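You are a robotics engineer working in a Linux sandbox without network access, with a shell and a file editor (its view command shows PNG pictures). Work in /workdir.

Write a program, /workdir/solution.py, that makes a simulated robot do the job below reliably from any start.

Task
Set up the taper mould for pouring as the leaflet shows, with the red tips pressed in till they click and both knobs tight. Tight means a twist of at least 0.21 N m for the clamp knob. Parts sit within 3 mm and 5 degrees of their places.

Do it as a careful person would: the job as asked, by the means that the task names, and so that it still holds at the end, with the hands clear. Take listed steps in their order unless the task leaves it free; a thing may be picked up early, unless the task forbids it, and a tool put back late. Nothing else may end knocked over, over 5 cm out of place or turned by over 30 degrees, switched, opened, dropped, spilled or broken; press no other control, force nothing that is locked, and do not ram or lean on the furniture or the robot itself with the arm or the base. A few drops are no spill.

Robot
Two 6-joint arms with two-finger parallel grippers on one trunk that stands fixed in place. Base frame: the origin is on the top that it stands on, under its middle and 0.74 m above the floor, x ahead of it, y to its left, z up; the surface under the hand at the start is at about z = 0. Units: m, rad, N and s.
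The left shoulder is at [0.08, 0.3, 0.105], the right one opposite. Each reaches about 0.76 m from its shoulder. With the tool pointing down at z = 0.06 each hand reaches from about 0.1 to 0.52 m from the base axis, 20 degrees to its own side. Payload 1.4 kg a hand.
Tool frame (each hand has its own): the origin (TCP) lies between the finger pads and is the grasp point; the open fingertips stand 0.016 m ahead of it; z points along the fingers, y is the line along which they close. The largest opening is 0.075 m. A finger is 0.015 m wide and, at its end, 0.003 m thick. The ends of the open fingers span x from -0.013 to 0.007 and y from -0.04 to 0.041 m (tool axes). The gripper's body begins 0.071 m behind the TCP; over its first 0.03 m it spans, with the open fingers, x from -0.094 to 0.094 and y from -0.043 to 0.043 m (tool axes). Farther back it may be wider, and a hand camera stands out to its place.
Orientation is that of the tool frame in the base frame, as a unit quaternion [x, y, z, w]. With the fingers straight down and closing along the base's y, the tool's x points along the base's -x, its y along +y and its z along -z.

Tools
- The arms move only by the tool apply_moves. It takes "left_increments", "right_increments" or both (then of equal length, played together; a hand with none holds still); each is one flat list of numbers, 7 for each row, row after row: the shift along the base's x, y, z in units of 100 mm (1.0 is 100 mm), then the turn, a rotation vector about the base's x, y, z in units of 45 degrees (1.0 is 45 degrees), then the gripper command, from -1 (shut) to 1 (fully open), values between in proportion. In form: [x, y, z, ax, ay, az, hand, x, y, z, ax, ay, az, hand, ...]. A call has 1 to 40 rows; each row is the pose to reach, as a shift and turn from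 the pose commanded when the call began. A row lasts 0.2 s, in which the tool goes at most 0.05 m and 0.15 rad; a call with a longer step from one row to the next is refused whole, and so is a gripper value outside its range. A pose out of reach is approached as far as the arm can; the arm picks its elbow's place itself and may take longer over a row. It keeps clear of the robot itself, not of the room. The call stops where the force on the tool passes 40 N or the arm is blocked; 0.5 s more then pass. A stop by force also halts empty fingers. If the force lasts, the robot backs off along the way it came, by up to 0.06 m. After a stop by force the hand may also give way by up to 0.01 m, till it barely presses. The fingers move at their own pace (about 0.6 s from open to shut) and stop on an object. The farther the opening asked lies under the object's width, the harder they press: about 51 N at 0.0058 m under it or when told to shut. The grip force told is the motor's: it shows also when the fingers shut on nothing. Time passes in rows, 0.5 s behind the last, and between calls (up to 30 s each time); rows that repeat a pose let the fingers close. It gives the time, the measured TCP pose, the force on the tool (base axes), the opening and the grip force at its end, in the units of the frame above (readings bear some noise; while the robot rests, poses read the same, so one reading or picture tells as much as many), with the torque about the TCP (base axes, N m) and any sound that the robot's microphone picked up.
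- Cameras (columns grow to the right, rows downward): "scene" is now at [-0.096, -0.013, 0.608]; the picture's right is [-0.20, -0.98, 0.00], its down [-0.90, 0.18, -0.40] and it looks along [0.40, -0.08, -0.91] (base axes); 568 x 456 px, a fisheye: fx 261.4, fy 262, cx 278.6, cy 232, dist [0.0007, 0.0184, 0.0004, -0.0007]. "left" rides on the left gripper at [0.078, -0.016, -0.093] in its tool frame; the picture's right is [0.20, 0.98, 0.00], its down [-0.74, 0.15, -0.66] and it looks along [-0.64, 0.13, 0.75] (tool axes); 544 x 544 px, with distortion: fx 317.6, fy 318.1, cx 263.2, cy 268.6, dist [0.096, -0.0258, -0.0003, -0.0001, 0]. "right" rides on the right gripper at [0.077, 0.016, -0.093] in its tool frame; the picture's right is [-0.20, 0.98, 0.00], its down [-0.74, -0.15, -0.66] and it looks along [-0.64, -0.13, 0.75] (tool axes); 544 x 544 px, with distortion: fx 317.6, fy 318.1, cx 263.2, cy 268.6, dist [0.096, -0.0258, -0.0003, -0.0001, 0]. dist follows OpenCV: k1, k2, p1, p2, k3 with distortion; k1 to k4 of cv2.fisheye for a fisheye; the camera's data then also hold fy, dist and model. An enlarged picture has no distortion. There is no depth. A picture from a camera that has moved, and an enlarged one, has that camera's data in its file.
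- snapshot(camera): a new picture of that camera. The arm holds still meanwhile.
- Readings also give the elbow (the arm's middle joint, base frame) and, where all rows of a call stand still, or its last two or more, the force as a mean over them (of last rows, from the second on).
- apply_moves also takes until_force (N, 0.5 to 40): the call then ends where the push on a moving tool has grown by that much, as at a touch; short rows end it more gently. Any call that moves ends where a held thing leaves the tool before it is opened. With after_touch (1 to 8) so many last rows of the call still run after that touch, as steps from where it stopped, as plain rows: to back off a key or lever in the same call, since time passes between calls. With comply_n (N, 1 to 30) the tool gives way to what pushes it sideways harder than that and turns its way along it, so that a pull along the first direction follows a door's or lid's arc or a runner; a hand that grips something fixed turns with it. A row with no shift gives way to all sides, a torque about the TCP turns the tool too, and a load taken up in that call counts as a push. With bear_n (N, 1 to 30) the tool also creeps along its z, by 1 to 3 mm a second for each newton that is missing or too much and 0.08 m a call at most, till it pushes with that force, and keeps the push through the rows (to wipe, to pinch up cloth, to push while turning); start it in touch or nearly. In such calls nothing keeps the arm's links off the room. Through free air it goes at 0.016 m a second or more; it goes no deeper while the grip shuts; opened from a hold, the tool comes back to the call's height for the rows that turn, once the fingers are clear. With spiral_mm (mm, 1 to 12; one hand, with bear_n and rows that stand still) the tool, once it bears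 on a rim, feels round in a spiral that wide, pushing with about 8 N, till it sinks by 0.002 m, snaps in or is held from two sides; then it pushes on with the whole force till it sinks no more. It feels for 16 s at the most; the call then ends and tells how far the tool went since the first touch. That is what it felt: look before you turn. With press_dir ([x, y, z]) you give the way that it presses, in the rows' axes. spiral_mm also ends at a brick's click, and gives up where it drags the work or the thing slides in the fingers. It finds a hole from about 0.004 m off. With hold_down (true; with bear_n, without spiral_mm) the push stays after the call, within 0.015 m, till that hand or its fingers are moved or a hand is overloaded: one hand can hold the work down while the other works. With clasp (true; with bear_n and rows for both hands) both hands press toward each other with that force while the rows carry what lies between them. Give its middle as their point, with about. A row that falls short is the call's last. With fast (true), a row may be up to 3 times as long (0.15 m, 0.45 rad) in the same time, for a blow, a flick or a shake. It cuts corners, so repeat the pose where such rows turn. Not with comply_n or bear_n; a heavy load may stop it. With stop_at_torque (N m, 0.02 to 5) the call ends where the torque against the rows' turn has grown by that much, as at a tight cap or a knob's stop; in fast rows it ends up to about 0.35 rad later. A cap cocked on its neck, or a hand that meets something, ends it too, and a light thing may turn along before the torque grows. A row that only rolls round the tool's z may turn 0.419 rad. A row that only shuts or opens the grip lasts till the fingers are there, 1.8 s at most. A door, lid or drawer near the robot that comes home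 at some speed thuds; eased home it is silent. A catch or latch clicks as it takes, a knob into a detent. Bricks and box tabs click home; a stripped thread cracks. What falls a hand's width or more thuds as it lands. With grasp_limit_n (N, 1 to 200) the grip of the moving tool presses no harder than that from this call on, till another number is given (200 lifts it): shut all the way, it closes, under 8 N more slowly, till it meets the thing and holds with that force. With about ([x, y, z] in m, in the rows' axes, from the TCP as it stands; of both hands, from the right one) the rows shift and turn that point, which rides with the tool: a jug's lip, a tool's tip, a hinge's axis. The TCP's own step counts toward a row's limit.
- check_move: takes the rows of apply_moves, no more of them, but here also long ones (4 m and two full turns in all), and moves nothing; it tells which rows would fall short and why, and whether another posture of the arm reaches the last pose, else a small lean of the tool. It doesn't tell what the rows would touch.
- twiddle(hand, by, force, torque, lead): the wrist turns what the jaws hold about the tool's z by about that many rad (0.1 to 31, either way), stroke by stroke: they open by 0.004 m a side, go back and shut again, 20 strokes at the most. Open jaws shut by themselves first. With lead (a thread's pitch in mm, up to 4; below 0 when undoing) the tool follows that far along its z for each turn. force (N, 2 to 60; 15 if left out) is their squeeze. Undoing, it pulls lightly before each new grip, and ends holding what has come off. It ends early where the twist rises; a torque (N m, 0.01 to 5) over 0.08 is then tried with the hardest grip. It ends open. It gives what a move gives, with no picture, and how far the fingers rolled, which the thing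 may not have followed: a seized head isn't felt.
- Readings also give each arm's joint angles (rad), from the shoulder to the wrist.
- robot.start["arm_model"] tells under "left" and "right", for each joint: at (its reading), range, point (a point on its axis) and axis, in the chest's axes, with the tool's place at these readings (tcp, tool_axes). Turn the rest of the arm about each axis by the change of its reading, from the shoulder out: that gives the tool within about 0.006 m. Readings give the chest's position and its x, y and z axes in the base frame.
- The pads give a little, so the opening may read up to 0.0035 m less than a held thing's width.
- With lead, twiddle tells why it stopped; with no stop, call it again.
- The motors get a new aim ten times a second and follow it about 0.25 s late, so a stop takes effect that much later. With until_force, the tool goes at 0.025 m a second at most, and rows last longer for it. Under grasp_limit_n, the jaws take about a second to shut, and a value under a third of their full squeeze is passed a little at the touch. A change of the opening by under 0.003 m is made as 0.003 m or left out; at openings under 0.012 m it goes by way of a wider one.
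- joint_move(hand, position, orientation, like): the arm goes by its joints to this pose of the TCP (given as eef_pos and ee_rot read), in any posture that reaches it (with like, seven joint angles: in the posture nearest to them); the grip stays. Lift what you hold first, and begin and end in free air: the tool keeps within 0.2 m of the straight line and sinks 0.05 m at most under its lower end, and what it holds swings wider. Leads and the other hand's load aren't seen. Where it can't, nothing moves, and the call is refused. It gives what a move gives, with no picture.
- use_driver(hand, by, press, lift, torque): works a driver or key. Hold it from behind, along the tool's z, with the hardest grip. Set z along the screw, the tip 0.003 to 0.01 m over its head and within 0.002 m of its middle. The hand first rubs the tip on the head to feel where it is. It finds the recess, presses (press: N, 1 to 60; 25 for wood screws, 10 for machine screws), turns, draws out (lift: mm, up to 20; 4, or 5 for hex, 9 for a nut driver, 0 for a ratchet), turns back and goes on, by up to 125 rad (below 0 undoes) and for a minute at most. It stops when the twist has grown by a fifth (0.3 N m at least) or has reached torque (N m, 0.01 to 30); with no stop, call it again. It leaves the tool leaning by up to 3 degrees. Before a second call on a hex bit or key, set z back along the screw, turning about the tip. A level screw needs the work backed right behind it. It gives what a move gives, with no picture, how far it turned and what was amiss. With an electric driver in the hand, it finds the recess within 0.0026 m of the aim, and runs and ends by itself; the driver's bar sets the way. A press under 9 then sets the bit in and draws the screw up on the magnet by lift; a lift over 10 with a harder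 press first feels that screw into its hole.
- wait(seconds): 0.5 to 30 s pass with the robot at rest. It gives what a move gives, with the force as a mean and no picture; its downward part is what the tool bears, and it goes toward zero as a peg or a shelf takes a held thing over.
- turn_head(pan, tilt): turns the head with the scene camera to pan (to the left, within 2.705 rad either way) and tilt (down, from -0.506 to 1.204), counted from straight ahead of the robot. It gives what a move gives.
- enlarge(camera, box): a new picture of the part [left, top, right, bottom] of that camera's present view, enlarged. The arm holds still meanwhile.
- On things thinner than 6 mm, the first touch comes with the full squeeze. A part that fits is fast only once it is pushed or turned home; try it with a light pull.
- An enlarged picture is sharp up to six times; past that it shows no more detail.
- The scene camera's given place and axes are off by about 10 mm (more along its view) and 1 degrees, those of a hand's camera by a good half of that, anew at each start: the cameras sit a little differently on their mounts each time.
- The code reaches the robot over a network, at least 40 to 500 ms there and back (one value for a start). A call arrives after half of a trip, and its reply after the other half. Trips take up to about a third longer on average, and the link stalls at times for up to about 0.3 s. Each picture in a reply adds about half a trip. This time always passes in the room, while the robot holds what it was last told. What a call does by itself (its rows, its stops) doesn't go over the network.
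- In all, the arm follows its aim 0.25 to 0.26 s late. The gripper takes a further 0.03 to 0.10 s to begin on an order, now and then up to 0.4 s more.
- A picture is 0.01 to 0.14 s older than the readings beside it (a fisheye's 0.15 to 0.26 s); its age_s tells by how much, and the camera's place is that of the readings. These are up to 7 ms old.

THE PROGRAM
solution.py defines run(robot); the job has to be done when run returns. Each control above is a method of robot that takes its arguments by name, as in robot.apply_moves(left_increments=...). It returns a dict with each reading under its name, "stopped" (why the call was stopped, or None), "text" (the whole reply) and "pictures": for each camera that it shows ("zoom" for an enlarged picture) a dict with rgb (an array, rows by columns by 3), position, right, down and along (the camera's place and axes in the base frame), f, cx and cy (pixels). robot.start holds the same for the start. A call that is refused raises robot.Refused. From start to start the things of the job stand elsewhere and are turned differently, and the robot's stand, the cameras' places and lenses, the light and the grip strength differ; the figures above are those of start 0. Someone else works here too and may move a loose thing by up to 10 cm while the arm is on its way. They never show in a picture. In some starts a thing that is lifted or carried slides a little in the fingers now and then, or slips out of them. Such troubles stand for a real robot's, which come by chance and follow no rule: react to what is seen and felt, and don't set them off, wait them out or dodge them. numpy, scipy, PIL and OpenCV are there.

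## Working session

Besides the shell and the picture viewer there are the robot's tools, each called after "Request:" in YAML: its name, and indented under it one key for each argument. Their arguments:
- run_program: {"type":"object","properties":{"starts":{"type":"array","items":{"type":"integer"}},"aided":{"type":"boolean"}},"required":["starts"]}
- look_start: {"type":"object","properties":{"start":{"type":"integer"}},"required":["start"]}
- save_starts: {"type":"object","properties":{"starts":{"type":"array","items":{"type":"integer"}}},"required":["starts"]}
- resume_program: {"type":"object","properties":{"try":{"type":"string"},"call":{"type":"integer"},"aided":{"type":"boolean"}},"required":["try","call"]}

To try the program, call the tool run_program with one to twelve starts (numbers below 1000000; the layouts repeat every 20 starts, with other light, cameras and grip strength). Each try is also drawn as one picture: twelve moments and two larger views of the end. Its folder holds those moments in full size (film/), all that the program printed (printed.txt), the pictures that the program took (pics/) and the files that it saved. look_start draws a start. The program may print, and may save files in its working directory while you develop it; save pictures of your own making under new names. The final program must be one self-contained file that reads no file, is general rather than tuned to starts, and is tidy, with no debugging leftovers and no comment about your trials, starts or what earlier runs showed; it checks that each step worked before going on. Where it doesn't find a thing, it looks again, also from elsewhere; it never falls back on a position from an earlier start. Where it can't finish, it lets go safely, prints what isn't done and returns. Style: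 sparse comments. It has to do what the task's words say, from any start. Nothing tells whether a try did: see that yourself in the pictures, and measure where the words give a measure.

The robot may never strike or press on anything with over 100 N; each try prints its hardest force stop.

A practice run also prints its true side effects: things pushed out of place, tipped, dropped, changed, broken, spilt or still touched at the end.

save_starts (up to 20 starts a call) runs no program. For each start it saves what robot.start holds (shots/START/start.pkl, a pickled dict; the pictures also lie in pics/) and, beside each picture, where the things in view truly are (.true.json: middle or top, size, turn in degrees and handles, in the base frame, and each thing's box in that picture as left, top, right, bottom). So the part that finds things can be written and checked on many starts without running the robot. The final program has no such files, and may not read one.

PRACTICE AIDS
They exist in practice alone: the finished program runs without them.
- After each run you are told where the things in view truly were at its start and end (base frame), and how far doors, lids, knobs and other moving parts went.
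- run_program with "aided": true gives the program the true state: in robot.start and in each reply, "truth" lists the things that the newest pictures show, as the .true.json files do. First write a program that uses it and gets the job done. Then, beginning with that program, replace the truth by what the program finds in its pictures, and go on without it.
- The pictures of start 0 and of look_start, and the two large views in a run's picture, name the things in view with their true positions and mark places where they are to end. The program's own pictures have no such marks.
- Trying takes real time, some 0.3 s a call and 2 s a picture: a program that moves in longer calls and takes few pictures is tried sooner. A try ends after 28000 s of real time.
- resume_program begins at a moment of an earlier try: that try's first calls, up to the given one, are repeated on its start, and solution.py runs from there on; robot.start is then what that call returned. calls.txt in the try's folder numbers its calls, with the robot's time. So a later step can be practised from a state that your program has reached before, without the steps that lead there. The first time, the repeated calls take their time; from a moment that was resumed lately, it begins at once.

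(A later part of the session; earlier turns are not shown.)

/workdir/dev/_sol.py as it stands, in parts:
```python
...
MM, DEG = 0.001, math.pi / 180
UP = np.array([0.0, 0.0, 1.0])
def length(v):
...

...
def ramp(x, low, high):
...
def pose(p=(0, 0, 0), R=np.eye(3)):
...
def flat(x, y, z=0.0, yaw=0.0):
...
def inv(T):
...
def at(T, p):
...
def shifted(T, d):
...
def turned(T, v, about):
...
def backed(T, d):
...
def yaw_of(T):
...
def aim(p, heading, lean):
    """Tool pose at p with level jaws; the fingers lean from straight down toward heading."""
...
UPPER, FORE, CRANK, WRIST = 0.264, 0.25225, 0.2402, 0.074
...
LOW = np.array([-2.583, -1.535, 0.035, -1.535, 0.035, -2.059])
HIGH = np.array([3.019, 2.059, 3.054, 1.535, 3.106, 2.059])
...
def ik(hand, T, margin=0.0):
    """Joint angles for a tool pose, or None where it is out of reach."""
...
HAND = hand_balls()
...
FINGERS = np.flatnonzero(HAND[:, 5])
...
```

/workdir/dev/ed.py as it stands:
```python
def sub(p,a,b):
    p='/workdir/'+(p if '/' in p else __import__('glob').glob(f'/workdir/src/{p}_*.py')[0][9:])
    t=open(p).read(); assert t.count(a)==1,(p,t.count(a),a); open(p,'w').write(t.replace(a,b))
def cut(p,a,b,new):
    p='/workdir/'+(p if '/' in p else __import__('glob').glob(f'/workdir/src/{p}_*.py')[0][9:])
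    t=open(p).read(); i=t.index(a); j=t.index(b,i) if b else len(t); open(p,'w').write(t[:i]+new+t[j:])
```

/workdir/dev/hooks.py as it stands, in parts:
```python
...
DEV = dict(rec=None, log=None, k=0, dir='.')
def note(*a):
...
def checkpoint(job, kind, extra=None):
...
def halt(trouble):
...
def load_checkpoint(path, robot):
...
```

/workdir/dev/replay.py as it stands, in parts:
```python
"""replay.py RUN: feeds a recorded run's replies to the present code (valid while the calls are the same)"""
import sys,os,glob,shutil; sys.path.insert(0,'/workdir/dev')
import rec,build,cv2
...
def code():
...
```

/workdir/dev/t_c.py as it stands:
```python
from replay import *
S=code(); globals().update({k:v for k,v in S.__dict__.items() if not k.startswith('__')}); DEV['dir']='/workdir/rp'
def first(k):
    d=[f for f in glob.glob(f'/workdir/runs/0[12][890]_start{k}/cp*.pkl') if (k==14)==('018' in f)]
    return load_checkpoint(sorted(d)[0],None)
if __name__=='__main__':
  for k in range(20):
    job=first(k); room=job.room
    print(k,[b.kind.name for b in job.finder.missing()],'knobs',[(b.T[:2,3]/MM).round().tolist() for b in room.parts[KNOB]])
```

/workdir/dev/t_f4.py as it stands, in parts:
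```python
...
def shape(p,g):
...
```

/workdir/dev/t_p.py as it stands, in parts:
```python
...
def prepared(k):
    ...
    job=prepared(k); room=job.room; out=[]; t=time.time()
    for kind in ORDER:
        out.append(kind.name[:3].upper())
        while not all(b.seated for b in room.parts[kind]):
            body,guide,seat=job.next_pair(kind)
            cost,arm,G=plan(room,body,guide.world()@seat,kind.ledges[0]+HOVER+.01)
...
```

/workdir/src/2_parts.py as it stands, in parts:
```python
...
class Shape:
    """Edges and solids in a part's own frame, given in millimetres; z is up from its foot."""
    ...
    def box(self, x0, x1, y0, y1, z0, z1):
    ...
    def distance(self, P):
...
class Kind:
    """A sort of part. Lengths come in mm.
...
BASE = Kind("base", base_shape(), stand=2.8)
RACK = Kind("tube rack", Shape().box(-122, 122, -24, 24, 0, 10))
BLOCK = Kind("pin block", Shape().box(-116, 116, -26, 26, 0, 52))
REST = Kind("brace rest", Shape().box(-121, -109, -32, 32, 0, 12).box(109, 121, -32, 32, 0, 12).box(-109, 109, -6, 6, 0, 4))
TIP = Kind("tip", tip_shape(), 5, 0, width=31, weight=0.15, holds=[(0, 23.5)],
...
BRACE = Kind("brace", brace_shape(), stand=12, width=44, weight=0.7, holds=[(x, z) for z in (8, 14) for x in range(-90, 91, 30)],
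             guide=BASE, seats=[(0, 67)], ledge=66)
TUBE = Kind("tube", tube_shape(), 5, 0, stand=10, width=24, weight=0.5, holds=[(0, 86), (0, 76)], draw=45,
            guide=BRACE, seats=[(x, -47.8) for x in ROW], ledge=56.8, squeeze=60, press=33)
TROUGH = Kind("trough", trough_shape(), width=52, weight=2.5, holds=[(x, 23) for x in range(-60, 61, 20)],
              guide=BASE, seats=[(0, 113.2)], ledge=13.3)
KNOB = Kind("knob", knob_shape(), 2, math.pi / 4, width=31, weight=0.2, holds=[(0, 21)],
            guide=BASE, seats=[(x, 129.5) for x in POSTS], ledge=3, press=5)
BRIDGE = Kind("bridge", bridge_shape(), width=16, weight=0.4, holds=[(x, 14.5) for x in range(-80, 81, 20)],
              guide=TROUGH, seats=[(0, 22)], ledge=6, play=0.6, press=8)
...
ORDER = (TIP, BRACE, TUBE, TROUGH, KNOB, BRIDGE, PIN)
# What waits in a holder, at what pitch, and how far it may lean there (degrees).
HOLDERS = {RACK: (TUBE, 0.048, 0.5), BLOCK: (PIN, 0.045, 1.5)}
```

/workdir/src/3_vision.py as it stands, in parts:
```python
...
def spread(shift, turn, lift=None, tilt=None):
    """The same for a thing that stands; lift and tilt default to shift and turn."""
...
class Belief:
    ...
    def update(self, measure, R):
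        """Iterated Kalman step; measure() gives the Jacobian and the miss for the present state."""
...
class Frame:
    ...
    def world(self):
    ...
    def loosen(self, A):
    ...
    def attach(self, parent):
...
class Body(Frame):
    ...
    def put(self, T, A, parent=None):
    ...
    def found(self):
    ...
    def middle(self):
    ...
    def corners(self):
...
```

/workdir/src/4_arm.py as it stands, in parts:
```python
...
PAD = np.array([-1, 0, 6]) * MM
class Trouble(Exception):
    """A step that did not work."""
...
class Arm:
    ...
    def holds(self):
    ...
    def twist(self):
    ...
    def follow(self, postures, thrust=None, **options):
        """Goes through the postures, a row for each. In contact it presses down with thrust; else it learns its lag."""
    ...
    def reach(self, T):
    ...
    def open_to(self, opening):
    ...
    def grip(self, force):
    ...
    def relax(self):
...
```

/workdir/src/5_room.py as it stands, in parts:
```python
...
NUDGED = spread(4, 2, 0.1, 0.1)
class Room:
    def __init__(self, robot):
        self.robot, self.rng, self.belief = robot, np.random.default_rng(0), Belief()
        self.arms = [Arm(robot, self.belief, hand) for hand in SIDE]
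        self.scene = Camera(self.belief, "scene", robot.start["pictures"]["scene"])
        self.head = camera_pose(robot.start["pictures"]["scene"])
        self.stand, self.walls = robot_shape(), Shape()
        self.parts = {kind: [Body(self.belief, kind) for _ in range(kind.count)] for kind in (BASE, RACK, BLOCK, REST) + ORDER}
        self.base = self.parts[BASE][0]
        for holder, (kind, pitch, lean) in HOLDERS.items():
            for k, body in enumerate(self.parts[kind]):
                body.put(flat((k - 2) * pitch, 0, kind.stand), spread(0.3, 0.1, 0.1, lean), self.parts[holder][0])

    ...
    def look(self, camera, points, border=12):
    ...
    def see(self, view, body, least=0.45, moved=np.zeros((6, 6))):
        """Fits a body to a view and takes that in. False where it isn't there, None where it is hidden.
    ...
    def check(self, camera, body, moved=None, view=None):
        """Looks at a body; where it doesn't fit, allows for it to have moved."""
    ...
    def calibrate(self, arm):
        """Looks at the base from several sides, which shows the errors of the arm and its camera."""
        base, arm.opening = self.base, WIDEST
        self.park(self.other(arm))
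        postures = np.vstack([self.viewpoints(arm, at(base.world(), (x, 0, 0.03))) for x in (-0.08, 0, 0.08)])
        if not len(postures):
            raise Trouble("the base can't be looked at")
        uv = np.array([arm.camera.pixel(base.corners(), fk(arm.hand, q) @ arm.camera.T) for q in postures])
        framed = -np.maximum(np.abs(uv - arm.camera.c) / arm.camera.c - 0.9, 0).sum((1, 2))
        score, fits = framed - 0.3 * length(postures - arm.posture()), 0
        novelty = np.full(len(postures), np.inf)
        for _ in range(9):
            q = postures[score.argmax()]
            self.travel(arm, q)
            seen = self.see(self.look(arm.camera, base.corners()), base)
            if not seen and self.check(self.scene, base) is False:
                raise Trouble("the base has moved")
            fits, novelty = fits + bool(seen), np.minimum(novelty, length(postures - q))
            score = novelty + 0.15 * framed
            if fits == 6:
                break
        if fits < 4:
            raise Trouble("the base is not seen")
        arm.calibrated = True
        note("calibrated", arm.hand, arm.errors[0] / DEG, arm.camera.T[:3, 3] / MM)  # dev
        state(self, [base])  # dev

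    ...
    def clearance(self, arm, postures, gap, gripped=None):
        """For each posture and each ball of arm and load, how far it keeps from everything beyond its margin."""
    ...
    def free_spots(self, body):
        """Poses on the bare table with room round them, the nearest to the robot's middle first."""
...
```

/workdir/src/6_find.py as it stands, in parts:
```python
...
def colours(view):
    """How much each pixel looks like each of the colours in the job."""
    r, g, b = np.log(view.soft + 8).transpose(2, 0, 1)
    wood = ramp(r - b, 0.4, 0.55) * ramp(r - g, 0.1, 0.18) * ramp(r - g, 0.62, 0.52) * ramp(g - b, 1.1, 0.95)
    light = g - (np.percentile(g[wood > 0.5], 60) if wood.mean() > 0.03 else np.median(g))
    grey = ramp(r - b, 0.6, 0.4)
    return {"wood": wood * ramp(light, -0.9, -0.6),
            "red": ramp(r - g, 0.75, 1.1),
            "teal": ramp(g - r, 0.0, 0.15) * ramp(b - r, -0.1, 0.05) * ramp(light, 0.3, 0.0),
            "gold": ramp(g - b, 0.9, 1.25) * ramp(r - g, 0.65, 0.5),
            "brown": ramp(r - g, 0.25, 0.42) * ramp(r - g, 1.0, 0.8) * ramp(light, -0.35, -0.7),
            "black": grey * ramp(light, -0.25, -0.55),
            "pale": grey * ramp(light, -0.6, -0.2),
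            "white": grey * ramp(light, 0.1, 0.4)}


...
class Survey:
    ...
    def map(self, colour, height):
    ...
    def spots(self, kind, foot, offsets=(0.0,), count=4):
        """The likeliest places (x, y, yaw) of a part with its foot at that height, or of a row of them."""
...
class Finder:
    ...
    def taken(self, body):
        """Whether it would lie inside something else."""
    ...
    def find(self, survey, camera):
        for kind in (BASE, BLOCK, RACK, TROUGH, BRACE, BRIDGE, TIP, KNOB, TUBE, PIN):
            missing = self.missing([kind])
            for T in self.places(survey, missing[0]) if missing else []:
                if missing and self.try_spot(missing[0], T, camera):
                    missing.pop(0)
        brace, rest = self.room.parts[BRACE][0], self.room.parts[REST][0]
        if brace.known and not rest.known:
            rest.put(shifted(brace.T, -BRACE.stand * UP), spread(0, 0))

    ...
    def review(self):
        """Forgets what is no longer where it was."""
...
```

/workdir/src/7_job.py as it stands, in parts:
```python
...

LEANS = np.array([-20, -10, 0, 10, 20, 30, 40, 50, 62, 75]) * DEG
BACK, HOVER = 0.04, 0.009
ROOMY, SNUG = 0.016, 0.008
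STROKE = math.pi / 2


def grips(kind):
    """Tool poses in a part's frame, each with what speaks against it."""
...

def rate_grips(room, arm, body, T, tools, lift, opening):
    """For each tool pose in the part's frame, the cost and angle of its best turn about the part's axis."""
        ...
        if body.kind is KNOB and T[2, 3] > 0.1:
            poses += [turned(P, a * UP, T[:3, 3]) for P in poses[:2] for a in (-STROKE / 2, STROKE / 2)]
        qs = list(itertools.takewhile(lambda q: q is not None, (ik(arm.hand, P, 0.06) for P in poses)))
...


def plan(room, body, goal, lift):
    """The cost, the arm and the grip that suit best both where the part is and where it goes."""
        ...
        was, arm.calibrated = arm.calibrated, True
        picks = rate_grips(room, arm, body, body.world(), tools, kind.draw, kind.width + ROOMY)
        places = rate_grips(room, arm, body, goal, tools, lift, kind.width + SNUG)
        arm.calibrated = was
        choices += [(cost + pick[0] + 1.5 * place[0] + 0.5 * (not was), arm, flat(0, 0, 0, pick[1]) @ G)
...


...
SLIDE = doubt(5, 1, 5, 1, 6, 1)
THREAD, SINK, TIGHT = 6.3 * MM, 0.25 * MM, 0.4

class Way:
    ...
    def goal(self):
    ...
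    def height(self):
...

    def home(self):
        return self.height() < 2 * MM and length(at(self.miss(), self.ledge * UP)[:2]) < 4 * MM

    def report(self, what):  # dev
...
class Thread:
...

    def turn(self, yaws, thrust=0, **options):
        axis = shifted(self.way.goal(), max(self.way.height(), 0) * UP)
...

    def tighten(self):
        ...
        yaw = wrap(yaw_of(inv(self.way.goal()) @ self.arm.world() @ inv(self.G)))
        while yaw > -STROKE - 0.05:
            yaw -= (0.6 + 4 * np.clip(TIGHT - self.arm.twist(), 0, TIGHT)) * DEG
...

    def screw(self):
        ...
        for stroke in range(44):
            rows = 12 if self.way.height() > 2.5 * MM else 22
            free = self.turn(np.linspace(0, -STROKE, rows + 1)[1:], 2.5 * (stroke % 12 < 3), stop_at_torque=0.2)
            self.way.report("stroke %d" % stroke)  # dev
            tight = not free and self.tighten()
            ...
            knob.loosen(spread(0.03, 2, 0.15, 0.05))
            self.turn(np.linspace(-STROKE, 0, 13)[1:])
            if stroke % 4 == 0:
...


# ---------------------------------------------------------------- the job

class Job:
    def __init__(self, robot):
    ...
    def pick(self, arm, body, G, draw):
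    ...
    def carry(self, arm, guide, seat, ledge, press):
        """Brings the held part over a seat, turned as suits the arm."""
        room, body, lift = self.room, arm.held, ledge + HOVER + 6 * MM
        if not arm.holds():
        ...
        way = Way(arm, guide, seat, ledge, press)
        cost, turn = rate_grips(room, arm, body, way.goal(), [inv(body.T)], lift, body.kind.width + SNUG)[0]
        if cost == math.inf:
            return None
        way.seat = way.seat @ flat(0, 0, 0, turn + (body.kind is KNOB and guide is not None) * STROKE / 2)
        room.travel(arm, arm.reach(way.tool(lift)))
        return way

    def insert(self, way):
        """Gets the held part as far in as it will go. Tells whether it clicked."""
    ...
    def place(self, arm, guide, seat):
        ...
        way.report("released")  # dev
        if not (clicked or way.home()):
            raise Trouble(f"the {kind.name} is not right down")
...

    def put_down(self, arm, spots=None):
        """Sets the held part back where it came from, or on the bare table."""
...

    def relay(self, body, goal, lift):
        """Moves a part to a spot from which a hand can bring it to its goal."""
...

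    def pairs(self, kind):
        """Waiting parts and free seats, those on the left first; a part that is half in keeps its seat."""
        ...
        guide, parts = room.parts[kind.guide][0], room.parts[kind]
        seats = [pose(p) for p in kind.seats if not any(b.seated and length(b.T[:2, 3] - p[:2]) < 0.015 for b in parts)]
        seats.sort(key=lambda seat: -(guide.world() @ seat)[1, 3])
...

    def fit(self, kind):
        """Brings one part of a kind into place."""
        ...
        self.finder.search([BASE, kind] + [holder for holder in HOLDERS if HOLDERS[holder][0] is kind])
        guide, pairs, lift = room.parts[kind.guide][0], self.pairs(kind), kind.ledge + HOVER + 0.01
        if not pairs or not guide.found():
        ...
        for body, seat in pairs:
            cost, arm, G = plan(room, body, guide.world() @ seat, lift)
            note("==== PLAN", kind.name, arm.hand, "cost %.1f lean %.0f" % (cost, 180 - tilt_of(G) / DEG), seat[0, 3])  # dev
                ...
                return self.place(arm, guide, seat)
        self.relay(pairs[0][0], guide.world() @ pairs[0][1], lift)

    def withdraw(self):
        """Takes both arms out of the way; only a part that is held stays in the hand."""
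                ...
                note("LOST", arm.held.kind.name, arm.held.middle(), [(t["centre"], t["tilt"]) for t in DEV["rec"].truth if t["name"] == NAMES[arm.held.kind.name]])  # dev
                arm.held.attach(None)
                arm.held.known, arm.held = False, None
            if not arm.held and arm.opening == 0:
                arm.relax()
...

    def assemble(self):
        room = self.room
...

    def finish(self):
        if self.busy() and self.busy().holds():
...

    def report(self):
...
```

```bash
cd /workdir/dev; cat > /tmp/e.py <<'E'
import sys; sys.path.insert(0,'/workdir/dev')
from ed import *
sub('7',"turn + (body.kind is KNOB and guide is not None) * STROKE / 2)","turn)")
sub('7',"STROKE = math.pi / 2\n","SWING = math.pi / 4\n")
sub('7',"(-STROKE / 2, STROKE / 2)","(-SWING, SWING)")
sub('7',"while yaw > -STROKE - 0.05:","while yaw > -SWING - 0.05:")
sub('7',"""            rows = 12 if self.way.height() > 2.5 * MM else 22
            free = self.turn(np.linspace(0, -STROKE, rows + 1)[1:], 2.5 * (stroke % 12 < 3), stop_at_torque=0.2)
""","""            yaws = np.linspace(SWING, -SWING, 13 if self.way.height() > 2.5 * MM else 23)[1:]
            free = self.turn(yaws if stroke else yaws[yaws < 0], 2.5 * (stroke % 12 < 3), stop_at_torque=0.2)
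""")
sub('7',"np.linspace(-STROKE, 0, 13)","np.linspace(-SWING, SWING, 13)")
sub('7','''    def home(self):
        return self.height() < 2 * MM and''','''    def home(self, slack=2 * MM):
        return self.height() < slack and''')
sub('7',"if not (clicked or way.home()):","if not (clicked or way.home(3.5 * MM if kind is KNOB else 2.5 * MM)):")
cut('7','''        seats = [pose(p) for p in kind.seats if not''','''    def fit(''','''        waiting = sorted((b for b in parts if b.found() and not b.seated), key=lambda b: (b.parent is not guide, -b.middle()[1]))
        seats = sorted(map(pose, kind.seats), key=lambda seat: -(guide.world() @ seat)[1, 3])
        users = [[b for b in parts if b.found() and b.parent is guide and length(b.T[:2, 3] - seat[:2, 3]) < 0.015] for seat in seats]
        return [(body, seat) for body in waiting for seat, user in zip(seats, users)
                if body in user or not user and body.parent is not guide]

''')
sub('7',"""                arm.held.attach(None)
                arm.held.known, arm.held = False, None
""","""                arm.held.put(self.origin[1], spread(3, 3, 0.3, 0.5), self.origin[0])
                arm.held.known, arm.held = False, None
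""")
sub('5',"""            seen = self.see(self.look(arm.camera, base.corners()), base)
            if not seen and self.check(self.scene, base) is False:
                raise Trouble("the base has moved")
""","""            if self.check(self.scene, base, spread(1, 0.5, 0.1, 0.1)) is False:
                raise Trouble("the base has moved")
            seen = self.see(self.look(arm.camera, base.corners()), base)
""")
sub('6',"""            missing = self.missing([kind])
""","""            for body in self.missing([kind]):
                if body.T[:2, 3].any() or body.parent:
                    body.known = True
                    body.known = body.found() and not self.taken(body) and bool(self.room.check(camera, body, NUDGED))
            missing = self.missing([kind])
""")
open('/workdir/dev/t_c.py','w').write('''from replay import *
S=code(); globals().update({k:v for k,v in S.__dict__.items() if not k.startswith('__')}); DEV['dir']='/workdir/rp'
def first(k):
    d=[f for f in glob.glob(f'/workdir/runs/0[12][890]_start{k}/cp*.pkl') if (k==14)==('018' in f)]
    job=load_checkpoint(sorted(d)[0],None); room=job.room
    if REST not in room.parts:
        room.parts[REST]=[Body(room.belief,REST)]; room.parts[REST][0].put(shifted(room.parts[BRACE][0].T,-BRACE.stand*UP),spread(0,0))
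    for a in room.arms: a.thrust=0.
    return job
''')
cut('dev/t_p.py',"            body,guide,seat=job.next_pair","            hold=",'''            guide=room.parts[kind.guide][0]; lift=kind.ledge+HOVER+.01
            for n,(body,seat) in enumerate(job.pairs(kind)):
                cost,arm,G=plan(room,body,guide.world()@seat,lift)
                if cost<1e9: break
            else:
                body,seat=job.pairs(kind)[0]
                job.pick=lambda *a:0; job.put_down=lambda arm,spots: (body.put(spots[0],spread(1,1)),out.append(f'RELAY {arm.hand} {spots[0][:2,3]}'))
                try: job.relay(body,guide.world()@seat,lift); cost,arm,G=plan(room,body,guide.world()@seat,lift)
                except Trouble: pass
''')
E
python3 /tmp/e.py; (timeout 550 python3 t_p.py 0 1 2 3 4 5 6 7 8 9 > /tmp/p0.txt 2>&1 &  sleep 2; timeout 550 python3 t_p.py 10 11 12 13 14 15 16 17 18 19 > /tmp/p1.txt 2>&1; wait); cat /tmp/p0.txt /tmp/p1.txt
```

```text
0 TIP l30 r30 r20 r10 r0 BRA r10@-90 TUB l40 r40 r40 r40 r40 TRO l40@40 KNO r40 r30 BRI l40@80(8) PIN r50(7) r62(7) r50(8) r50(9) r50(9) 5s
1 TIP l10 l10 l20 r10 l30 BRA r30@90 TUB l30 l30 l30 l30 r50 TRO l30@0 KNO l40 r30 BRI l40@80(15) PIN r62(7) r62(7) r62(7) r50(7) r62(7) 5s
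2 TIP l10 l20 l10 l10 l30(7) BRA r30@-60 TUB l30 l30 l30 l30 l30 TRO l30@0 KNO l40 r40 BRI l40@-80(8) PIN l62(7) r62(7) r62(7) r62(7) r62(6) 4s
3 TIP l20 l10 l10 l10 l30 BRA l20@60(10) TUB l30 l20 l20 l30 l30 TRO l30@0 KNO l40 l40 BRI r40@-80(8) PIN l62(7) r75(8) r62(7) r62(7) r62(6) 4s
4 TIP l0 l10 l10 l10 l40(7) BRA l30@60 TUB l30 l20 l30 l30 l30 TRO l30@0 KNO l40 l40 BRI l30@-20(8) PIN r62(7) r50(6) r50 r50 r62(6) 5s
5 TIP r20 l40(8) r0 r0 r0 BRA r20@-90 TUB l40 r40 r40 r40 r40 TRO l40@60 KNO r20 r30 BRI l40@80(8) PIN r50(7) r62(7) r62(7) r62(7) r62(8) 5s
6 TIP l10 l10 l20 l20 l30 BRA r20@-60 TUB l30 l30 l30 l30 r50 TRO l30@0 KNO l40 r40 BRI r30@40(8) PIN r50(6) r50(6) r50(6) r50(6) r62(7) 5s
7 TIP l20 l0 l10 l10 l30 BRA r30@30 TUB l30 l30 l30 l30 l30 TRO l30@0 KNO l40 r30 BRI r30@0(8) PIN r62(7) r50(6) r50 r50 r50 6s
8 TIP l20 l10 l10 l20 l30 BRA r40@60 TUB l30 l30 l30 l30 l30 TRO l30@-20 KNO l40 r40 BRI l40@40(8) PIN l62(7) r62(7) r62(7) r62(7) r62(6) 5s
9 TIP l10 l10 l20 l20 l30 BRA r30@90 TUB l30 l30 l30 l30 r50 TRO l30@0 KNO r40 r20 BRI r40@40(8) PIN r50(6) r50(6) r50(6) r50(7) r62(7) 5s
10 TIP l10 l30 l10 l10 l30 BRA l30@-90 TUB l30 l20 l20 l20 l20 TRO l20@60 KNO l10 l20 BRI RELAY left [0.16 0.32] r40@-80(9) PIN l62(8) l62(8) l62(8) l62(8) r62(7) 12s
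11 TIP l10 l10 l10 l20 l30 BRA r30@30 TUB l30 l30 l30 l30 r40 TRO l30@0 KNO l40 r30 BRI **X** PIN l62(7) l75(9) r50(6) r50(6) r62(6) 20s
12 TIP l10 l10 l10 l10 l30 BRA r20@-60 TUB l30 l30 l30 l30 l30 TRO l40@60 KNO l40 l40 BRI r30@0(8) PIN l62(7) r50(7) r50(6) r50(6) r50(6) 5s
13 TIP l20 l10 l10 l10 l30 BRA r30@30 TUB l30 l20 l20 l30 l30 TRO l30@0 KNO l40 RELAY right [ 0.2  -0.12] l40 BRI r30@-20(8) PIN r62(7) r50(7) r50(6) r50 r62 10s
14 TIP l0 l0 l10 l20 l30 BRA r40@60 TUB l30 l30 l30 l30 l30 TRO l30@20 KNO l40 r40 BRI l30@0(8) PIN l62(7) r62(7) r62(7) r62(7) r62(6) 5s
15 TIP l30 l0 l10 l10 l30 BRA r30@-60 TUB l30 l20 l20 l30 l30 TRO r50@-60(7) KNO l40 l40 BRI r40@40(8) PIN l62(7) r62(7) r50(7) r50(6) r62 5s
16 TIP l10 l10 l10 r10 l30 BRA r30@30 TUB l30 l30 l30 l30 l30 TRO l30@20(8) KNO l40 r40 BRI l40@60(10) PIN l62(7) r62(7) r62(7) r50(7) r62(6) 5s
17 TIP l0 l0 l0 l40 l30(8) BRA r10@-60(10) TUB l30 l20 l20 l30 l30 TRO l20@60 KNO r30 **X** BRI l30@0(8) PIN r62(7) r50(7) r50(6) r50(6) r62(6) 7s
18 TIP l10 l20 l0 l10 l30(7) BRA l30@-60 TUB l30 l20 l20 l30 l30 TRO l10@60 KNO r30 **X** BRI l30@-80(8) PIN r62(9) r62(7) r62(7) r50(6) r50 6s
19 TIP l30 l10 l10 l10 l30 BRA l30@-90 TUB l30 l30 l50 l20 l20 TRO l30@60 KNO l20 l30 BRI **X** PIN l62(7) l62(7) l62(7) l62(7) l62(8) 11s
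```

```bash
cd /workdir; ls runs/019_start8/pics | head -24 | tr '\n' ' '; python3 - <<'E'
import cv2,glob,numpy as np
fs=sorted(glob.glob('runs/019_start8/pics/*zoom.png'))[:8]
im=cv2.imread(fs[1]); cv2.imwrite('/tmp/m.png',np.hstack([cv2.imread(fs[1]),cv2.imread(fs[2])]))
E
```

```text
000_left.json 000_left.png 000_right.json 000_right.png 000_scene.json 000_scene.png 005_scene.json 005_scene.png 006_zoom.json 006_zoom.png 007_zoom.json 007_zoom.png 008_zoom.json 008_zoom.png 009_zoom.json 009_zoom.png 010_zoom.json 010_zoom.png 011_zoom.json 011_zoom.png 012_zoom.json 012_zoom.png 013_zoom.json 013_zoom.png 
```

View /tmp/m.png

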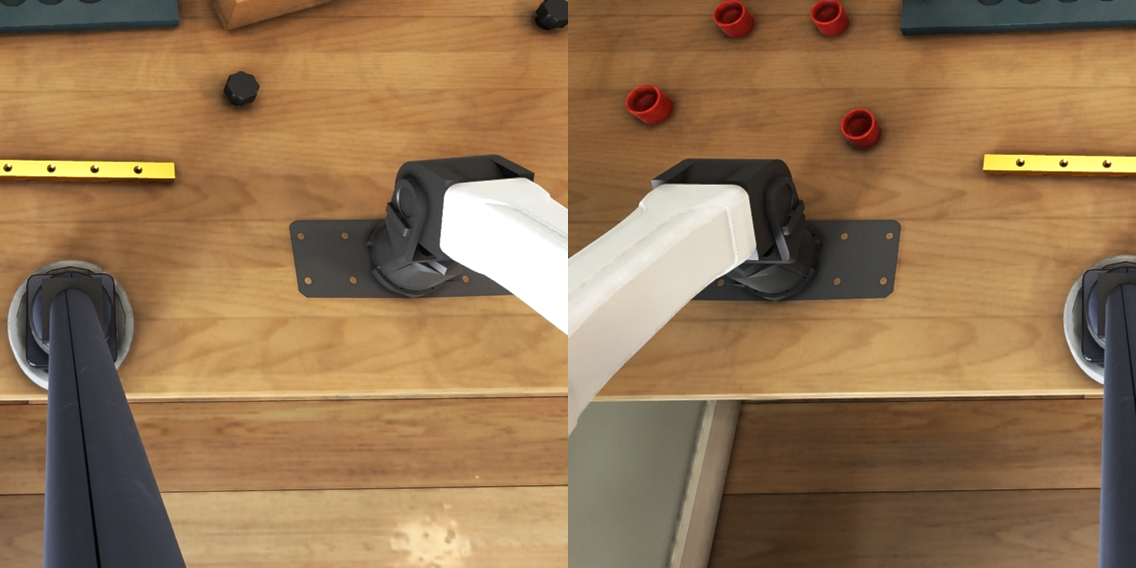

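```bash
cd /workdir/dev; cat > /tmp/t.py <<'E'
import sys; sys.path.insert(0,'/workdir/dev')
from t_p import *
fs=sorted(glob.glob('/workdir/runs/019_start8/pics/*zoom.png'))
for f,pts in ((fs[1],[(30,168),(75,170),(160,171),(200,140),(100,230)]),(fs[2],[(430,163),(475,163),(520,164),(400,200)])):
    im=cv2.GaussianBlur(cv2.imread(f)[...,::-1].astype('f4'),(0,0),.8)
    for u,v in pts:
        r,g,b=np.log(im[v,u]+8); print(im[v,u].round(),'r-g %.2f g-b %.2f'%(r-g,g-b))
for k,kind in ((10,BRIDGE),(11,BRIDGE),(19,BRIDGE),(17,KNOB),(18,KNOB),(13,KNOB)):
    job=prepared(k); room=job.room
    for kd in ORDER[:ORDER.index(kind)]:
        for b,s in zip(room.parts[kd],kd.seats): b.put(pose(s),spread(1,1),room.parts[kd.guide][0]); b.seated=True
    print(k,'base',room.base.T[:2,3],round(yaw_of(room.base.T)/DEG),kind.name,[(b.T[:2,3].round(3).tolist(),round(yaw_of(b.T)/DEG)) for b in room.parts[kind]])
    tools,_=zip(*grips(kind)); guide=room.parts[kind.guide][0]
    for arm in room.arms:
        for b in room.parts[kind]:
            c=np.array([c for c,t in rate_grips(room,arm,b,b.world(),tools,kind.draw,kind.width+ROOMY)]).reshape(-1,10)
            print('  pick',arm.hand,c.min(0).round(1))
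        for s in kind.seats:
            c=np.array([c for c,t in rate_grips(room,arm,b,guide.world()@pose(s),tools,kind.ledge+HOVER+.01,kind.width+SNUG)]).reshape(-1,10)
            print('  place',arm.hand,c.min(0).round(1),(guide.world()@pose(s))[:2,3])
E
python3 /tmp/t.py
```

```text
[255. 252. 126.] r-g 0.01 g-b 0.66
[255. 253. 128.] r-g 0.01 g-b 0.65
[254. 237.  84.] r-g 0.07 g-b 0.98
[164. 115.  68.] r-g 0.34 g-b 0.48
[145.  99.  60.] r-g 0.35 g-b 0.46
[255. 241.  93.] r-g 0.05 g-b 0.90
[255. 251. 123.] r-g 0.01 g-b 0.68
[255. 255. 138.] r-g -0.00 g-b 0.59
[176. 131.  82.] r-g 0.28 g-b 0.43
10 base [0.27 0.27] 95 bridge [([-0.016, 0.364], 94)]
  pick left [3.9 3.4 3.1 inf inf inf inf inf inf inf]
  place left [inf inf inf inf 4.5 4.3 4.5 inf inf inf] [0.27 0.27]
  pick right [inf inf inf inf inf inf inf inf inf inf]
  place right [ inf  inf  inf  inf  inf  inf  3.4  2.9  3.4 11.5] [0.27 0.27]
11 base [ 0.29 -0.02] 90 bridge [([0.363, -0.057], 91)]
  pick left [inf inf inf inf inf inf inf inf inf inf]
  place left [ inf  inf  inf  inf  3.7  2.8  2.6  3.   3.7 12.1] [ 0.29 -0.02]
  pick right [inf inf inf inf inf inf inf inf inf inf]
  place right [ inf  inf  inf  inf  3.7  2.7  2.6  3.   3.8 12.7] [ 0.29 -0.02]
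19 base [0.33 0.27] 92 bridge [([0.415, 0.207], 87)]
  pick left [3.7 3.5 3.3 3.5 3.8 4.1 4.5 inf inf inf]
  place left [inf inf inf inf inf inf inf inf inf inf] [0.33 0.27]
  pick right [inf inf inf inf inf inf 9.4 inf inf inf]
  place right [ inf  inf  inf  inf  inf  inf  inf  3.5  3.6 11.5] [0.33 0.27]
17 base [0.19 0.08] 110 knob [([0.226, -0.161], -1), ([0.213, -0.262], -19)]
  pick left [inf inf inf inf inf 3.  1.8 2.6 inf inf]
  pick left [inf inf inf inf inf inf inf 2.9 inf inf]
  place left [inf inf inf inf inf 2.3 0.9 inf inf inf] [ 0.24 -0.06]
  place left [inf inf inf inf inf inf inf inf inf inf] [0.14 0.22]
  pick right [1.  0.8 0.6 0.6 0.7 0.8 1.2 3.3 inf inf]
  pick right [ 1.   0.9  0.7  0.8  0.9  1.2  1.9 10.   inf  inf]
  place right [inf inf inf 1.9 1.1 0.6 0.3 0.2 0.5 2.8] [ 0.24 -0.06]
  place right [inf inf inf inf inf inf inf inf inf inf] [0.14 0.22]
18 base [0.2  0.14] 89 knob [([0.091, 0.132], 0), ([0.133, -0.116], 0)]
  pick left [1.2 inf 2.8 0.7 0.8 1.1 1.5 4.6 inf inf]
  pick left [4.7 3.2 1.7 0.7 0.9 2.6 inf inf inf inf]
  place left [inf inf inf inf 0.9 0.3 0.1 inf inf inf] [ 0.19 -0.01]
  place left [inf inf inf inf inf inf inf inf inf inf] [0.2  0.28]
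  pick right [inf inf 5.2 2.7 0.7 0.8 1.4 3.1 inf inf]
  pick right [2.  0.9 0.6 0.7 0.8 0.9 1.1 3.  inf inf]
  place right [inf inf inf 2.  0.8 0.3 0.  0.  0.8 inf] [ 0.19 -0.01]
  place right [inf inf inf inf inf inf inf inf inf inf] [0.2  0.28]
13 base [0.28 0.05] 91 knob [([0.15, -0.294], 9), ([0.181, 0.022], 15)]
  pick left [inf inf inf inf inf inf inf inf inf inf]
  pick left [2.4 0.9 0.6 0.7 0.7 0.8 0.7 2.4 inf inf]
  place left [inf inf inf inf inf 2.3 0.6 inf inf inf] [ 0.29 -0.1 ]
  place left [inf inf inf 1.8 1.  0.6 0.3 0.3 0.7 4.4] [0.28 0.2 ]
  pick right [1.5 2.3 8.6 inf inf inf inf inf inf inf]
  pick right [2.5 1.4 0.8 0.6 0.7 0.7 0.7 2.3 inf inf]
  place right [inf inf inf inf 1.4 1.  0.8 0.8 1.2 4.8] [ 0.29 -0.1 ]
  place right [inf inf inf inf inf inf inf inf inf inf] [0.28 0.2 ]
```

```bash
cd /workdir/dev; cat > /tmp/t.py <<'E'
import sys; sys.path.insert(0,'/workdir/dev')
from t_p import *
for k,kind,si in ((17,KNOB,1),(18,KNOB,1)):
    job=prepared(k); room=job.room
    for kd in ORDER[:ORDER.index(kind)]:
        for b,s in zip(room.parts[kd],kd.seats): b.put(pose(s),spread(1,1),room.parts[kd.guide][0]); b.seated=True
    T=room.base.world()@pose(kind.seats[si]); body=room.parts[kind][0]
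    for arm in room.arms:
      print(k,arm.hand,T[:3,3])
      for lean in (0,10,15,20,25,30,40,50,62,75):
        G=aim(kind.holds[0],0,lean*DEG); G=shifted(G,-G[:3,:3]@PAD); s=''
        for turn in range(-180,180,10):
            tool=pose(T[:3,3])@flat(0,0,0,turn*DEG)@G
            qs=[ik(arm.hand,P,.04) for P in (tool,shifted(tool,.015*UP))]
            if any(q is None for q in qs): s+='.'; continue
            d=room.clearance(arm,np.array(qs),.043,body).min(0); j=d.argmin()
            s+='#' if d[j]>0 else 'f' if j in FINGERS else 'b' if j<len(HAND) else 'c' if j==len(HAND) else 'm' if j==len(HAND)+1 else 'l'
        print('  %3d'%lean,s)
E
python3 /tmp/t.py
```

```text
17 left [0.14 0.22 0.13]
    0 ....................................
   10 ....................................
   15 ............####....................
   20 ..........########..................
   25 ..........########..................
   30 ..........########..................
   40 ...........#ccc##...................
   50 .............cc.....................
   62 ....................................
   75 ....................................
17 right [0.14 0.22 0.13]
    0 ....................................
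   10 ....................................
   15 ....................................
   20 ....................................
   25 ....................................
   30 ..........................#.........
   40 ......................#########.....
   50 .....................l######cccc#...
   62 ....................llll####cccc#...
   75 ....................lllll###bccc##..
18 left [0.2  0.28 0.13]
    0 ....................................
   10 ...............######...............
   15 .............#########..............
   20 .............##########.............
   25 .............##########.............
   30 .............##########.............
   40 ..............##cc####..............
   50 ...............ccccc#...............
   62 .................cc.................
   75 ....................................
18 right [0.2  0.28 0.13]
    0 ....................................
   10 ....................................
   15 ....................................
   20 ....................................
   25 ....................................
   30 ....................................
   40 ....................................
   50 .......................###ccc.......
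   62 .....................l####cccc#.....
   75 ....................ll####cccc##....
```

```bash
cd /workdir/dev; cat > /tmp/e.py <<'E'
import sys; sys.path.insert(0,'/workdir/dev')
from ed import *
sub('7',"[-20, -10, 0, 10, 20, 30, 40, 50, 62, 75]","[-20, -10, 0, 10, 20, 30, 38, 46, 54, 63, 75]")
sub('7',"SWING = math.pi / 4\n","LOBE = KNOB.period\n")
cut('7','def rate_grips(','def plan(','''def rate_grips(room, arm, body, T, tools, lift, opening, pitch):
    """For each tool pose in the part's frame, the cost and angle of its best turn about the part's axis, in steps of pitch."""
    best, options, postures = [(math.inf, 0.0)] * len(tools), [], []
    for (k, G), turn in itertools.product(enumerate(tools), np.arange(0, 6.28, pitch)):
        tool = T @ flat(0, 0, 0, turn) @ G
        poses = [shifted(tool, lift * UP), tool, backed(tool, BACK)]
        strokes = [turned(tool, a * LOBE * UP, T[:3, 3]) for a in (-0.6, 0.6, -1.1, 1.1) if body.kind is KNOB and T[2, 3] > 0.1]
        qs = list(itertools.takewhile(lambda q: q is not None, (ik(arm.hand, P, 0.05) for P in poses + strokes[:2])))
        if len(qs) == len(poses + strokes[:2]):
            options.append((k, turn, any(ik(arm.hand, P, 0.05) is None for P in strokes[2:])))
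            postures.append(qs)
    if options:
        Q = np.array(postures)
        d = room.clearance(arm, Q.reshape(-1, 6), opening, body).reshape(*Q.shape[:2], -1).min(1)
        margin = np.minimum(Q - LOW, HIGH - Q).min(1)
        margin[:, 2] = np.minimum(margin[:, 2], (Q[..., 2].min(1) - CRANK) / 2.5)
        near = (1 - ramp(d, 0, 0.016)) ** 2
        cost = 2 * near.max(1) + 0.3 * near.sum(1) + 2 * ((1 - ramp(margin, 0.05, 0.5)) ** 2).sum(1)
        cost += 0.5 * (Q[:, 1, 4] - math.pi / 2) ** 2 + 0.1 * Q[:, 1, 5] ** 2
        cost += 3000 * np.maximum(-d.min(1), 0)
        for (k, turn, cramped), c in zip(options, np.where(d.min(1) > -2.5 * MM, cost, math.inf)):
            best[k] = min(best[k], (c + 2 * cramped, turn))
    return best


def rate_picks(room, arm, body, tools):
    return rate_grips(room, arm, body, body.world(), tools, body.kind.draw, body.kind.width + ROOMY, body.kind.period or 15 * DEG)


def rate_places(room, arm, body, goal, tools, ledge):
    pitch = math.pi if body.kind.long else 10 * DEG
    return rate_grips(room, arm, body, goal, tools, ledge + HOVER + 5 * MM, body.kind.width + SNUG, pitch)


''')
sub('7',"def plan(room, body, goal, lift):","def plan(room, body, goal, ledge):")
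cut('7',"        picks = rate_grips(","        arm.calibrated = was","""        picks, places = rate_picks(room, arm, body, tools), rate_places(room, arm, body, goal, tools, ledge)
""")
sub('7',"BACK, HOVER = 0.04, 0.009","BACK, HOVER = 0.035, 0.009")
sub('7',"room, body, lift = self.room, arm.held, ledge + HOVER + 6 * MM","room, body = self.room, arm.held")
sub('7',"rate_grips(room, arm, body, way.goal(), [inv(body.T)], lift, body.kind.width + SNUG)[0]","rate_places(room, arm, body, way.goal(), [inv(body.T)], ledge)[0]")
sub('7',"arm.reach(way.tool(lift))","arm.reach(way.tool(ledge + HOVER + 5 * MM))")
sub('7',"guide, pairs, lift = room.parts[kind.guide][0], self.pairs(kind), kind.ledge + HOVER + 0.01","guide, pairs = room.parts[kind.guide][0], self.pairs(kind)")
sub('7',"plan(room, body, guide.world() @ seat, lift)","plan(room, body, guide.world() @ seat, kind.ledge)")
sub('7',"self.relay(pairs[0][0], guide.world() @ pairs[0][1], lift)","self.relay(pairs[0][0], [guide.world() @ seat for body, seat in pairs if body is pairs[0][0]])")
cut('7',"    def relay(","    def pairs(",'''    def prospect(self, body, goals):
        """What it would cost to bring a part to a goal with the mould at its full height."""
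        room, shadow = self.room, self.room.parts[SHADOW][0]
        if ORDER.index(body.kind) > ORDER.index(TUBE):
            shadow.put(room.base.T, spread(0, 0))
        cost = min(plan(room, body, goal, body.kind.ledge)[0] for goal in goals)
        shadow.known = False
        return cost

    def relay(self, body, goals):
        """Moves a part to a spot from which a hand can bring it to a goal."""
        room, was, options, spots = self.room, (body.T, body.parent), [], self.room.free_spots(body)
        for spot in [spots[k] for k in room.rng.permutation(len(spots))[:80]]:
            body.T, body.parent = spot, None
            onward = self.prospect(body, goals)
            body.T, body.parent = was
            if onward < math.inf:
                cost, arm, G = plan(room, body, spot, 0)
                options += [(cost + onward, arm, G, spot)] * int(cost < math.inf)
            if len(options) == 8:
                break
        if not options:
            raise Trouble(f"the {body.kind.name} is out of reach")
        cost, arm, G, spot = min(options, key=lambda option: option[0])
        note("==== RELAY", body.kind.name, arm.hand, cost, spot[:2, 3], yaw_of(spot) / DEG)  # dev
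        self.pick(arm, body, G, body.kind.draw)
        self.put_down(arm, [spot])

    def make_room(self):
        """Moves aside what the growing mould would put out of reach."""
        room = self.room
        for body in room.parts[TROUGH] + room.parts[KNOB] + room.parts[BRIDGE]:
            under = room.base.world() @ pose(TROUGH.seats[0] * (body.kind is BRIDGE))
            goals = [under @ pose(seat) for seat in body.kind.seats]
            if body.known and self.prospect(body, goals) > 20 and room.base.kind.shape.distance(at(inv(room.base.T), body.corners())).min() < 0.08:
                self.relay(body, goals)

''')
sub('2','REST = Kind(','SHADOW = Kind("finished mould", Shape().box(-165, 165, -26, 26, 0, 120))\nREST = Kind(')
sub('5',"(BASE, RACK, BLOCK, REST) + ORDER}","KINDS}")
sub('2',"# What waits in","KINDS = (BASE, RACK, BLOCK, REST, SHADOW) + ORDER\n# What waits in")
sub('2',"holds=[(x, 14.5) for x in range(-80, 81, 20)]","holds=[(x, 14.5) for x in range(-90, 91, 30)]")
sub('6','''"gold": ramp(g - b, 0.9, 1.25) * ramp(r - g, 0.65, 0.5),''','''"gold": np.maximum(ramp(g - b, 0.9, 1.25) * ramp(r - g, 0.65, 0.5), ramp(g - b, 0.35, 0.5) * ramp(r - g, 0.12, 0.06)),''')
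cut('7',"    def turn(self, yaws","\n\n# ---------------------------------------------------------------- the job",'''    def tool(self, yaw):
        return self.way.goal() @ flat(0, 0, max(self.way.height(), 0), yaw) @ self.G

    def yaw(self):
        return yaw_of(inv(self.way.goal()) @ self.arm.world() @ inv(self.G))

    def leeway(self, side):
        """How far the hand can swing round the post to one side."""
        for yaw in side * np.arange(0, 1.6, 0.05):
            q = ik(self.arm.hand, self.tool(yaw + 0.1 * side), 0.02)
            if q is None or self.room.clearance(self.arm, q[None], KNOB.width + ROOMY, self.way.body).min() < -3 * MM:
                break
        return yaw

    def turn(self, start, end, pace, thrust=0, **options):
        yaws = np.linspace(start, end, 2 + int(abs(end - start) / pace))[1:]
        return self.arm.follow([self.arm.reach(self.tool(yaw)) for yaw in yaws], thrust, **options)

    def tighten(self, end):
        """Goes on in small steps till the twist is there or the stroke ends."""
        yaw = self.yaw()
        while yaw > end - 0.03:
            yaw -= (0.6 + 4 * np.clip(TIGHT - self.arm.twist(), 0, TIGHT)) * DEG
            self.arm.follow([self.arm.reach(self.tool(yaw))] * 2, 0)
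            self.way.report("  tighten %.1f %.1f" % (yaw / DEG, self.yaw() / DEG))  # dev
            if self.arm.twist() >= TIGHT:
                return True
        return False

    def screw(self):
        room, arm, knob = self.room, self.arm, self.way.body
        low, high = self.leeway(-1), self.leeway(1)
        stroke = min(high - low, 2 * LOBE if high - low > 1.7 * LOBE else LOBE)
        end = np.clip(-stroke / 2, low, high - stroke)
        note("strokes", low / DEG, high / DEG, stroke / DEG)  # dev
        for count in range(int(70 / max(stroke, 0.5))):
            pace = 0.135 if self.way.height() > 2.5 * MM else 0.07
            free = self.turn(end + stroke if count else 0, end, pace, 2.5 * (count % 16 < 4), stop_at_torque=0.2)
            self.way.report("stroke %d" % count)  # dev
            tight = not free and self.tighten(end)
            if arm.thrust or not free:
                arm.relax()
            if tight:
                return
            arm.open_to(KNOB.width + 0.012)
            knob.T = shifted(knob.T, -SINK * stroke * UP * (self.way.height() > 0))
            knob.loosen(spread(0.03, 2, 0.15, 0.05))
            self.turn(end, end + stroke, 0.135)
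            if count % 4 == 0:
                room.check(arm.camera, self.way.guide)
                room.check(arm.camera, knob, spread(1, 12, 3, 2))
            arm.grip(30)
            if arm.gap < KNOB.width - 5 * MM:
                knob.known = False
                raise Trouble("the knob has come off its post")
        raise Trouble("the knob doesn't get tight")
''')
sub('7',"THREAD, SINK, TIGHT = 6.3 * MM, 0.25 * MM, 0.4","THREAD, SINK, TIGHT = 6.3 * MM, MM / (2 * math.pi), 0.4")
cut('7',"    def assemble(self):","    def finish(",'''    def attempt(self, action, *args):
        """Does a step; where it fails, clears the view and takes stock."""
        try:
            action(*args)
        except (Trouble, self.robot.Refused) as trouble:
            print("Looking again:", trouble)
            note("!!!! TROUBLE", trouble)  # dev
            self.withdraw()
            self.finder.review()
            halt(trouble)  # dev

    def assemble(self):
        for kind in ORDER:
            parts = self.room.parts[kind]
            if kind is BRACE and not parts[0].seated:
                self.attempt(self.make_room)
            for _ in range(kind.count + 6):
                if not all(body.seated for body in parts):
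                    checkpoint(self, kind)  # dev
                    self.attempt(self.fit, kind)
            if not all(body.seated for body in parts):
                raise Trouble(f"a {kind.name} could not be fitted")

''')
sub('dev/t_c.py',"    for a in room.arms: a.thrust","    room.parts.setdefault(SHADOW,[Body(room.belief,SHADOW)])\n    for a in room.arms: a.thrust")
cut('dev/t_p.py',"    for kind in ORDER:","            hold=",'''    job.pick=lambda *a:0; job.put_down=lambda arm,spots: (job.b.put(spots[0],spread(1,1)),out.append(f'RELAY {job.b.kind.name} {arm.hand} {spots[0][:2,3]}'))
    job.pick=lambda arm,body,*a: setattr(job,'b',body)
    for kind in ORDER:
        if kind is BRACE:
            try: job.make_room()
            except Trouble as e: out.append(str(e))
        out.append(kind.name[:3].upper())
        while not all(b.seated for b in room.parts[kind]):
            guide=room.parts[kind.guide][0]
            for again in range(2):
              for n,(body,seat) in enumerate(job.pairs(kind)):
                cost,arm,G=plan(room,body,guide.world()@seat,kind.ledge)
                if cost<1e9: break
              if cost<1e9 or again: break
              pairs=job.pairs(kind)
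              try: job.relay(pairs[0][0],[guide.world()@s for b,s in pairs if b is pairs[0][0]])
              except Trouble: pass
''')
E
python3 /tmp/e.py; (timeout 550 python3 t_p.py 0 1 2 3 4 5 6 7 8 9 > /tmp/p0.txt 2>&1 &  sleep 2; timeout 550 python3 t_p.py 10 11 12 13 14 15 16 17 18 19 > /tmp/p1.txt 2>&1; wait); cat /tmp/p0.txt /tmp/p1.txt; python3 - <<'E'
import sys; sys.path.insert(0,'/workdir/dev')
from t_c import *
print([(first(k).room.base.T[:2,3].round(2).tolist(),round(yaw_of(first(k).room.base.T)/DEG)) for k in range(20)])
E
```

```text
0 TIP l20 r30 r20 r10 r0 BRA r10@-90 TUB l38 r38 r38 r38 r38 TRO l38@40 KNO r30 r38 BRI l38@90(8) PIN r54(7) r54(7) r54(8) r54(9) r54(9) 9s
1 TIP l10 l10 l20 r10 r10 BRA r30@90 TUB l30 l30 l30 l30 r46 TRO l38@0 KNO l38 r30 BRI l46@90(12) PIN r54(6) r54(6) r54(6) r54(6) r54(7) 10s
2 TIP l10 l20 l10 l10 l30(6) BRA r30@-60 TUB l30 l30 l30 l30 l30 TRO l38@0 KNO l38 r30 BRI l38@-60(8) PIN r63(7) r63(7) r63(6) r54(6) r54(6) 9s
3 TIP l20 l0 l10 l10 l30 BRA r38@30(10) TUB l30 l20 l30 l30 l30 TRO l30@0 KNO l46 l38 BRI r38@-90(8) PIN l54(7) r63(7) r63(7) r63(7) r63(6) 10s
4 TIP l0 l0 l10 l10 l46(7) BRA l30@60 TUB l30 l20 l30 l30 l30 TRO l30@0 KNO l30 l38 BRI l30@-30(7) PIN r54(6) r54(6) r54 r54 r54 12s
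5 TIP r20 l46(6) r0 r0 r0 BRA r20@-90 TUB l38 r38 r38 r38 r38 TRO l38@60 KNO r20 r30 BRI l38@90(8) PIN r46(7) r54(7) r54(7) r54(7) r54(7) 10s
6 TIP l10 l10 l10 l20 r10 BRA r20@-60 TUB l30 l30 l30 l30 r46 TRO l38@0 KNO l30 r30 BRI r30@30(8) PIN r54(6) r54 r54 r54(6) r54(7) 11s
7 TIP l20 l0 l10 l10 r10 BRA r30@30 TUB l30 l30 l30 l30 l30 TRO l30@0 KNO l30 r30 BRI r30@0(8) PIN r63(7) r54(6) r54 r54 r54 11s
8 TIP l20 l10 l10 l20 l30 BRA r38@60 TUB l30 l30 l30 l30 l30 TRO l30@0 KNO l30 r30 BRI l38@30(8) PIN l54(7) r63(6) r63(6) r54(6) r54(6) 9s
9 TIP l10 l10 l10 l20 l30 BRA r30@90 TUB l30 l30 l30 l30 l38 TRO l38@0 KNO r38 r30 BRI r38@30(8) PIN r54(6) r54(6) r54(6) r54(6) r54(7) 10s
10 TIP l10 l30 l0 l10 l30 BRA l30@-90 TUB l30 l20 l20 l20 l20 TRO l10@60 KNO l10 r30 BRI RELAY bridge left [0.16 0.32] r46@-90(8) PIN l54(8) l63(8) l63(8) l63(8) r63(7) 27s
11 TIP l10 l10 l10 l20 r10 RELAY bridge right [ 0.12 -0.  ] BRA r30@30 TUB l30 l30 l30 l30 l30 TRO l30@0 KNO l30 r30 BRI l30@0(7) PIN l63(6) r46(8) r54(6) r54(6) r54(6) 15s
12 TIP l10 l0 l10 l10 r10 BRA r20@-60 TUB l30 l30 l30 l30 l30 TRO l38@60 KNO l30 l38 BRI r30@0(8) PIN l63(7) r54(7) r54(6) r46(6) r46(6) 11s
13 TIP l20 l0 l10 l10 l30 BRA r30@30 TUB l30 l30 l20 l30 l30 TRO l30@0 KNO l30 RELAY knob right [ 0.2  -0.16] r30 BRI r30@-30(8) PIN r63(7) r54(6) r54(6) r54 r54 19s
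14 TIP l0 l0 l10 l10 r10 BRA r38@60 TUB l30 l30 l30 l30 l30 TRO l30@20 KNO l30 r30 BRI l30@0(8) PIN l63(7) r63(7) r54(6) r54(6) r54(6) 10s
15 TIP l30 l0 l10 l10 r10 BRA r30@-60 TUB l30 l30 l20 l30 l30 TRO l30@60(7) KNO l30 l38 BRI r38@30(8) PIN r63(7) r63(7) r54(6) r54 r54 10s
16 TIP l10 l10 l10 l10 r10 BRA r38@60 TUB l30 l30 l30 l30 l30 TRO l38@0(7) KNO l30 r30 BRI l38@60(10) PIN r63(7) r63(7) r54(6) r54(6) r54(6) 10s
17 TIP l0 l0 l0 l38 l30(8) BRA r10@-60(9) TUB l30 l20 l20 l30 l30 TRO l20@40 KNO r46 r30 BRI r38@30(8) PIN r63(7) r54(6) r54(6) r54(6) r54(6) 8s
18 TIP l10 l20 l0 l10 l30(7) BRA r20@-90 TUB l30 l20 l20 l30 l30 TRO l10@60 KNO l20 r30 BRI r30@0(8) PIN r63(8) r63(7) r54(6) r54 r54 9s
19 TIP l30 l10 l10 l10 l10 BRA l38@-90 TUB l30 l30 l46 l20 l20 TRO l30@60 KNO l20 l30 BRI l20@90(11) PIN l54(7) l54(7) l54(7) l54(7) l54(7) 7s
[([0.24, -0.21], 89), ([0.34, -0.04], 92), ([0.35, 0.06], 88), ([0.35, 0.13], 91), ([0.28, 0.03], 92), ([0.28, -0.18], 92), ([0.31, -0.05], 86), ([0.28, 0.04], 87), ([0.35, 0.06], 93), ([0.31, -0.05], 91), ([0.27, 0.27], 95), ([0.29, -0.02], 90), ([0.28, 0.03], 88), ([0.28, 0.05], 91), ([0.32, 0.05], 96), ([0.29, 0.07], 92), ([0.34, 0.04], 89), ([0.19, 0.08], 110), ([0.2, 0.14], 89), ([0.33, 0.27], 92)]
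```

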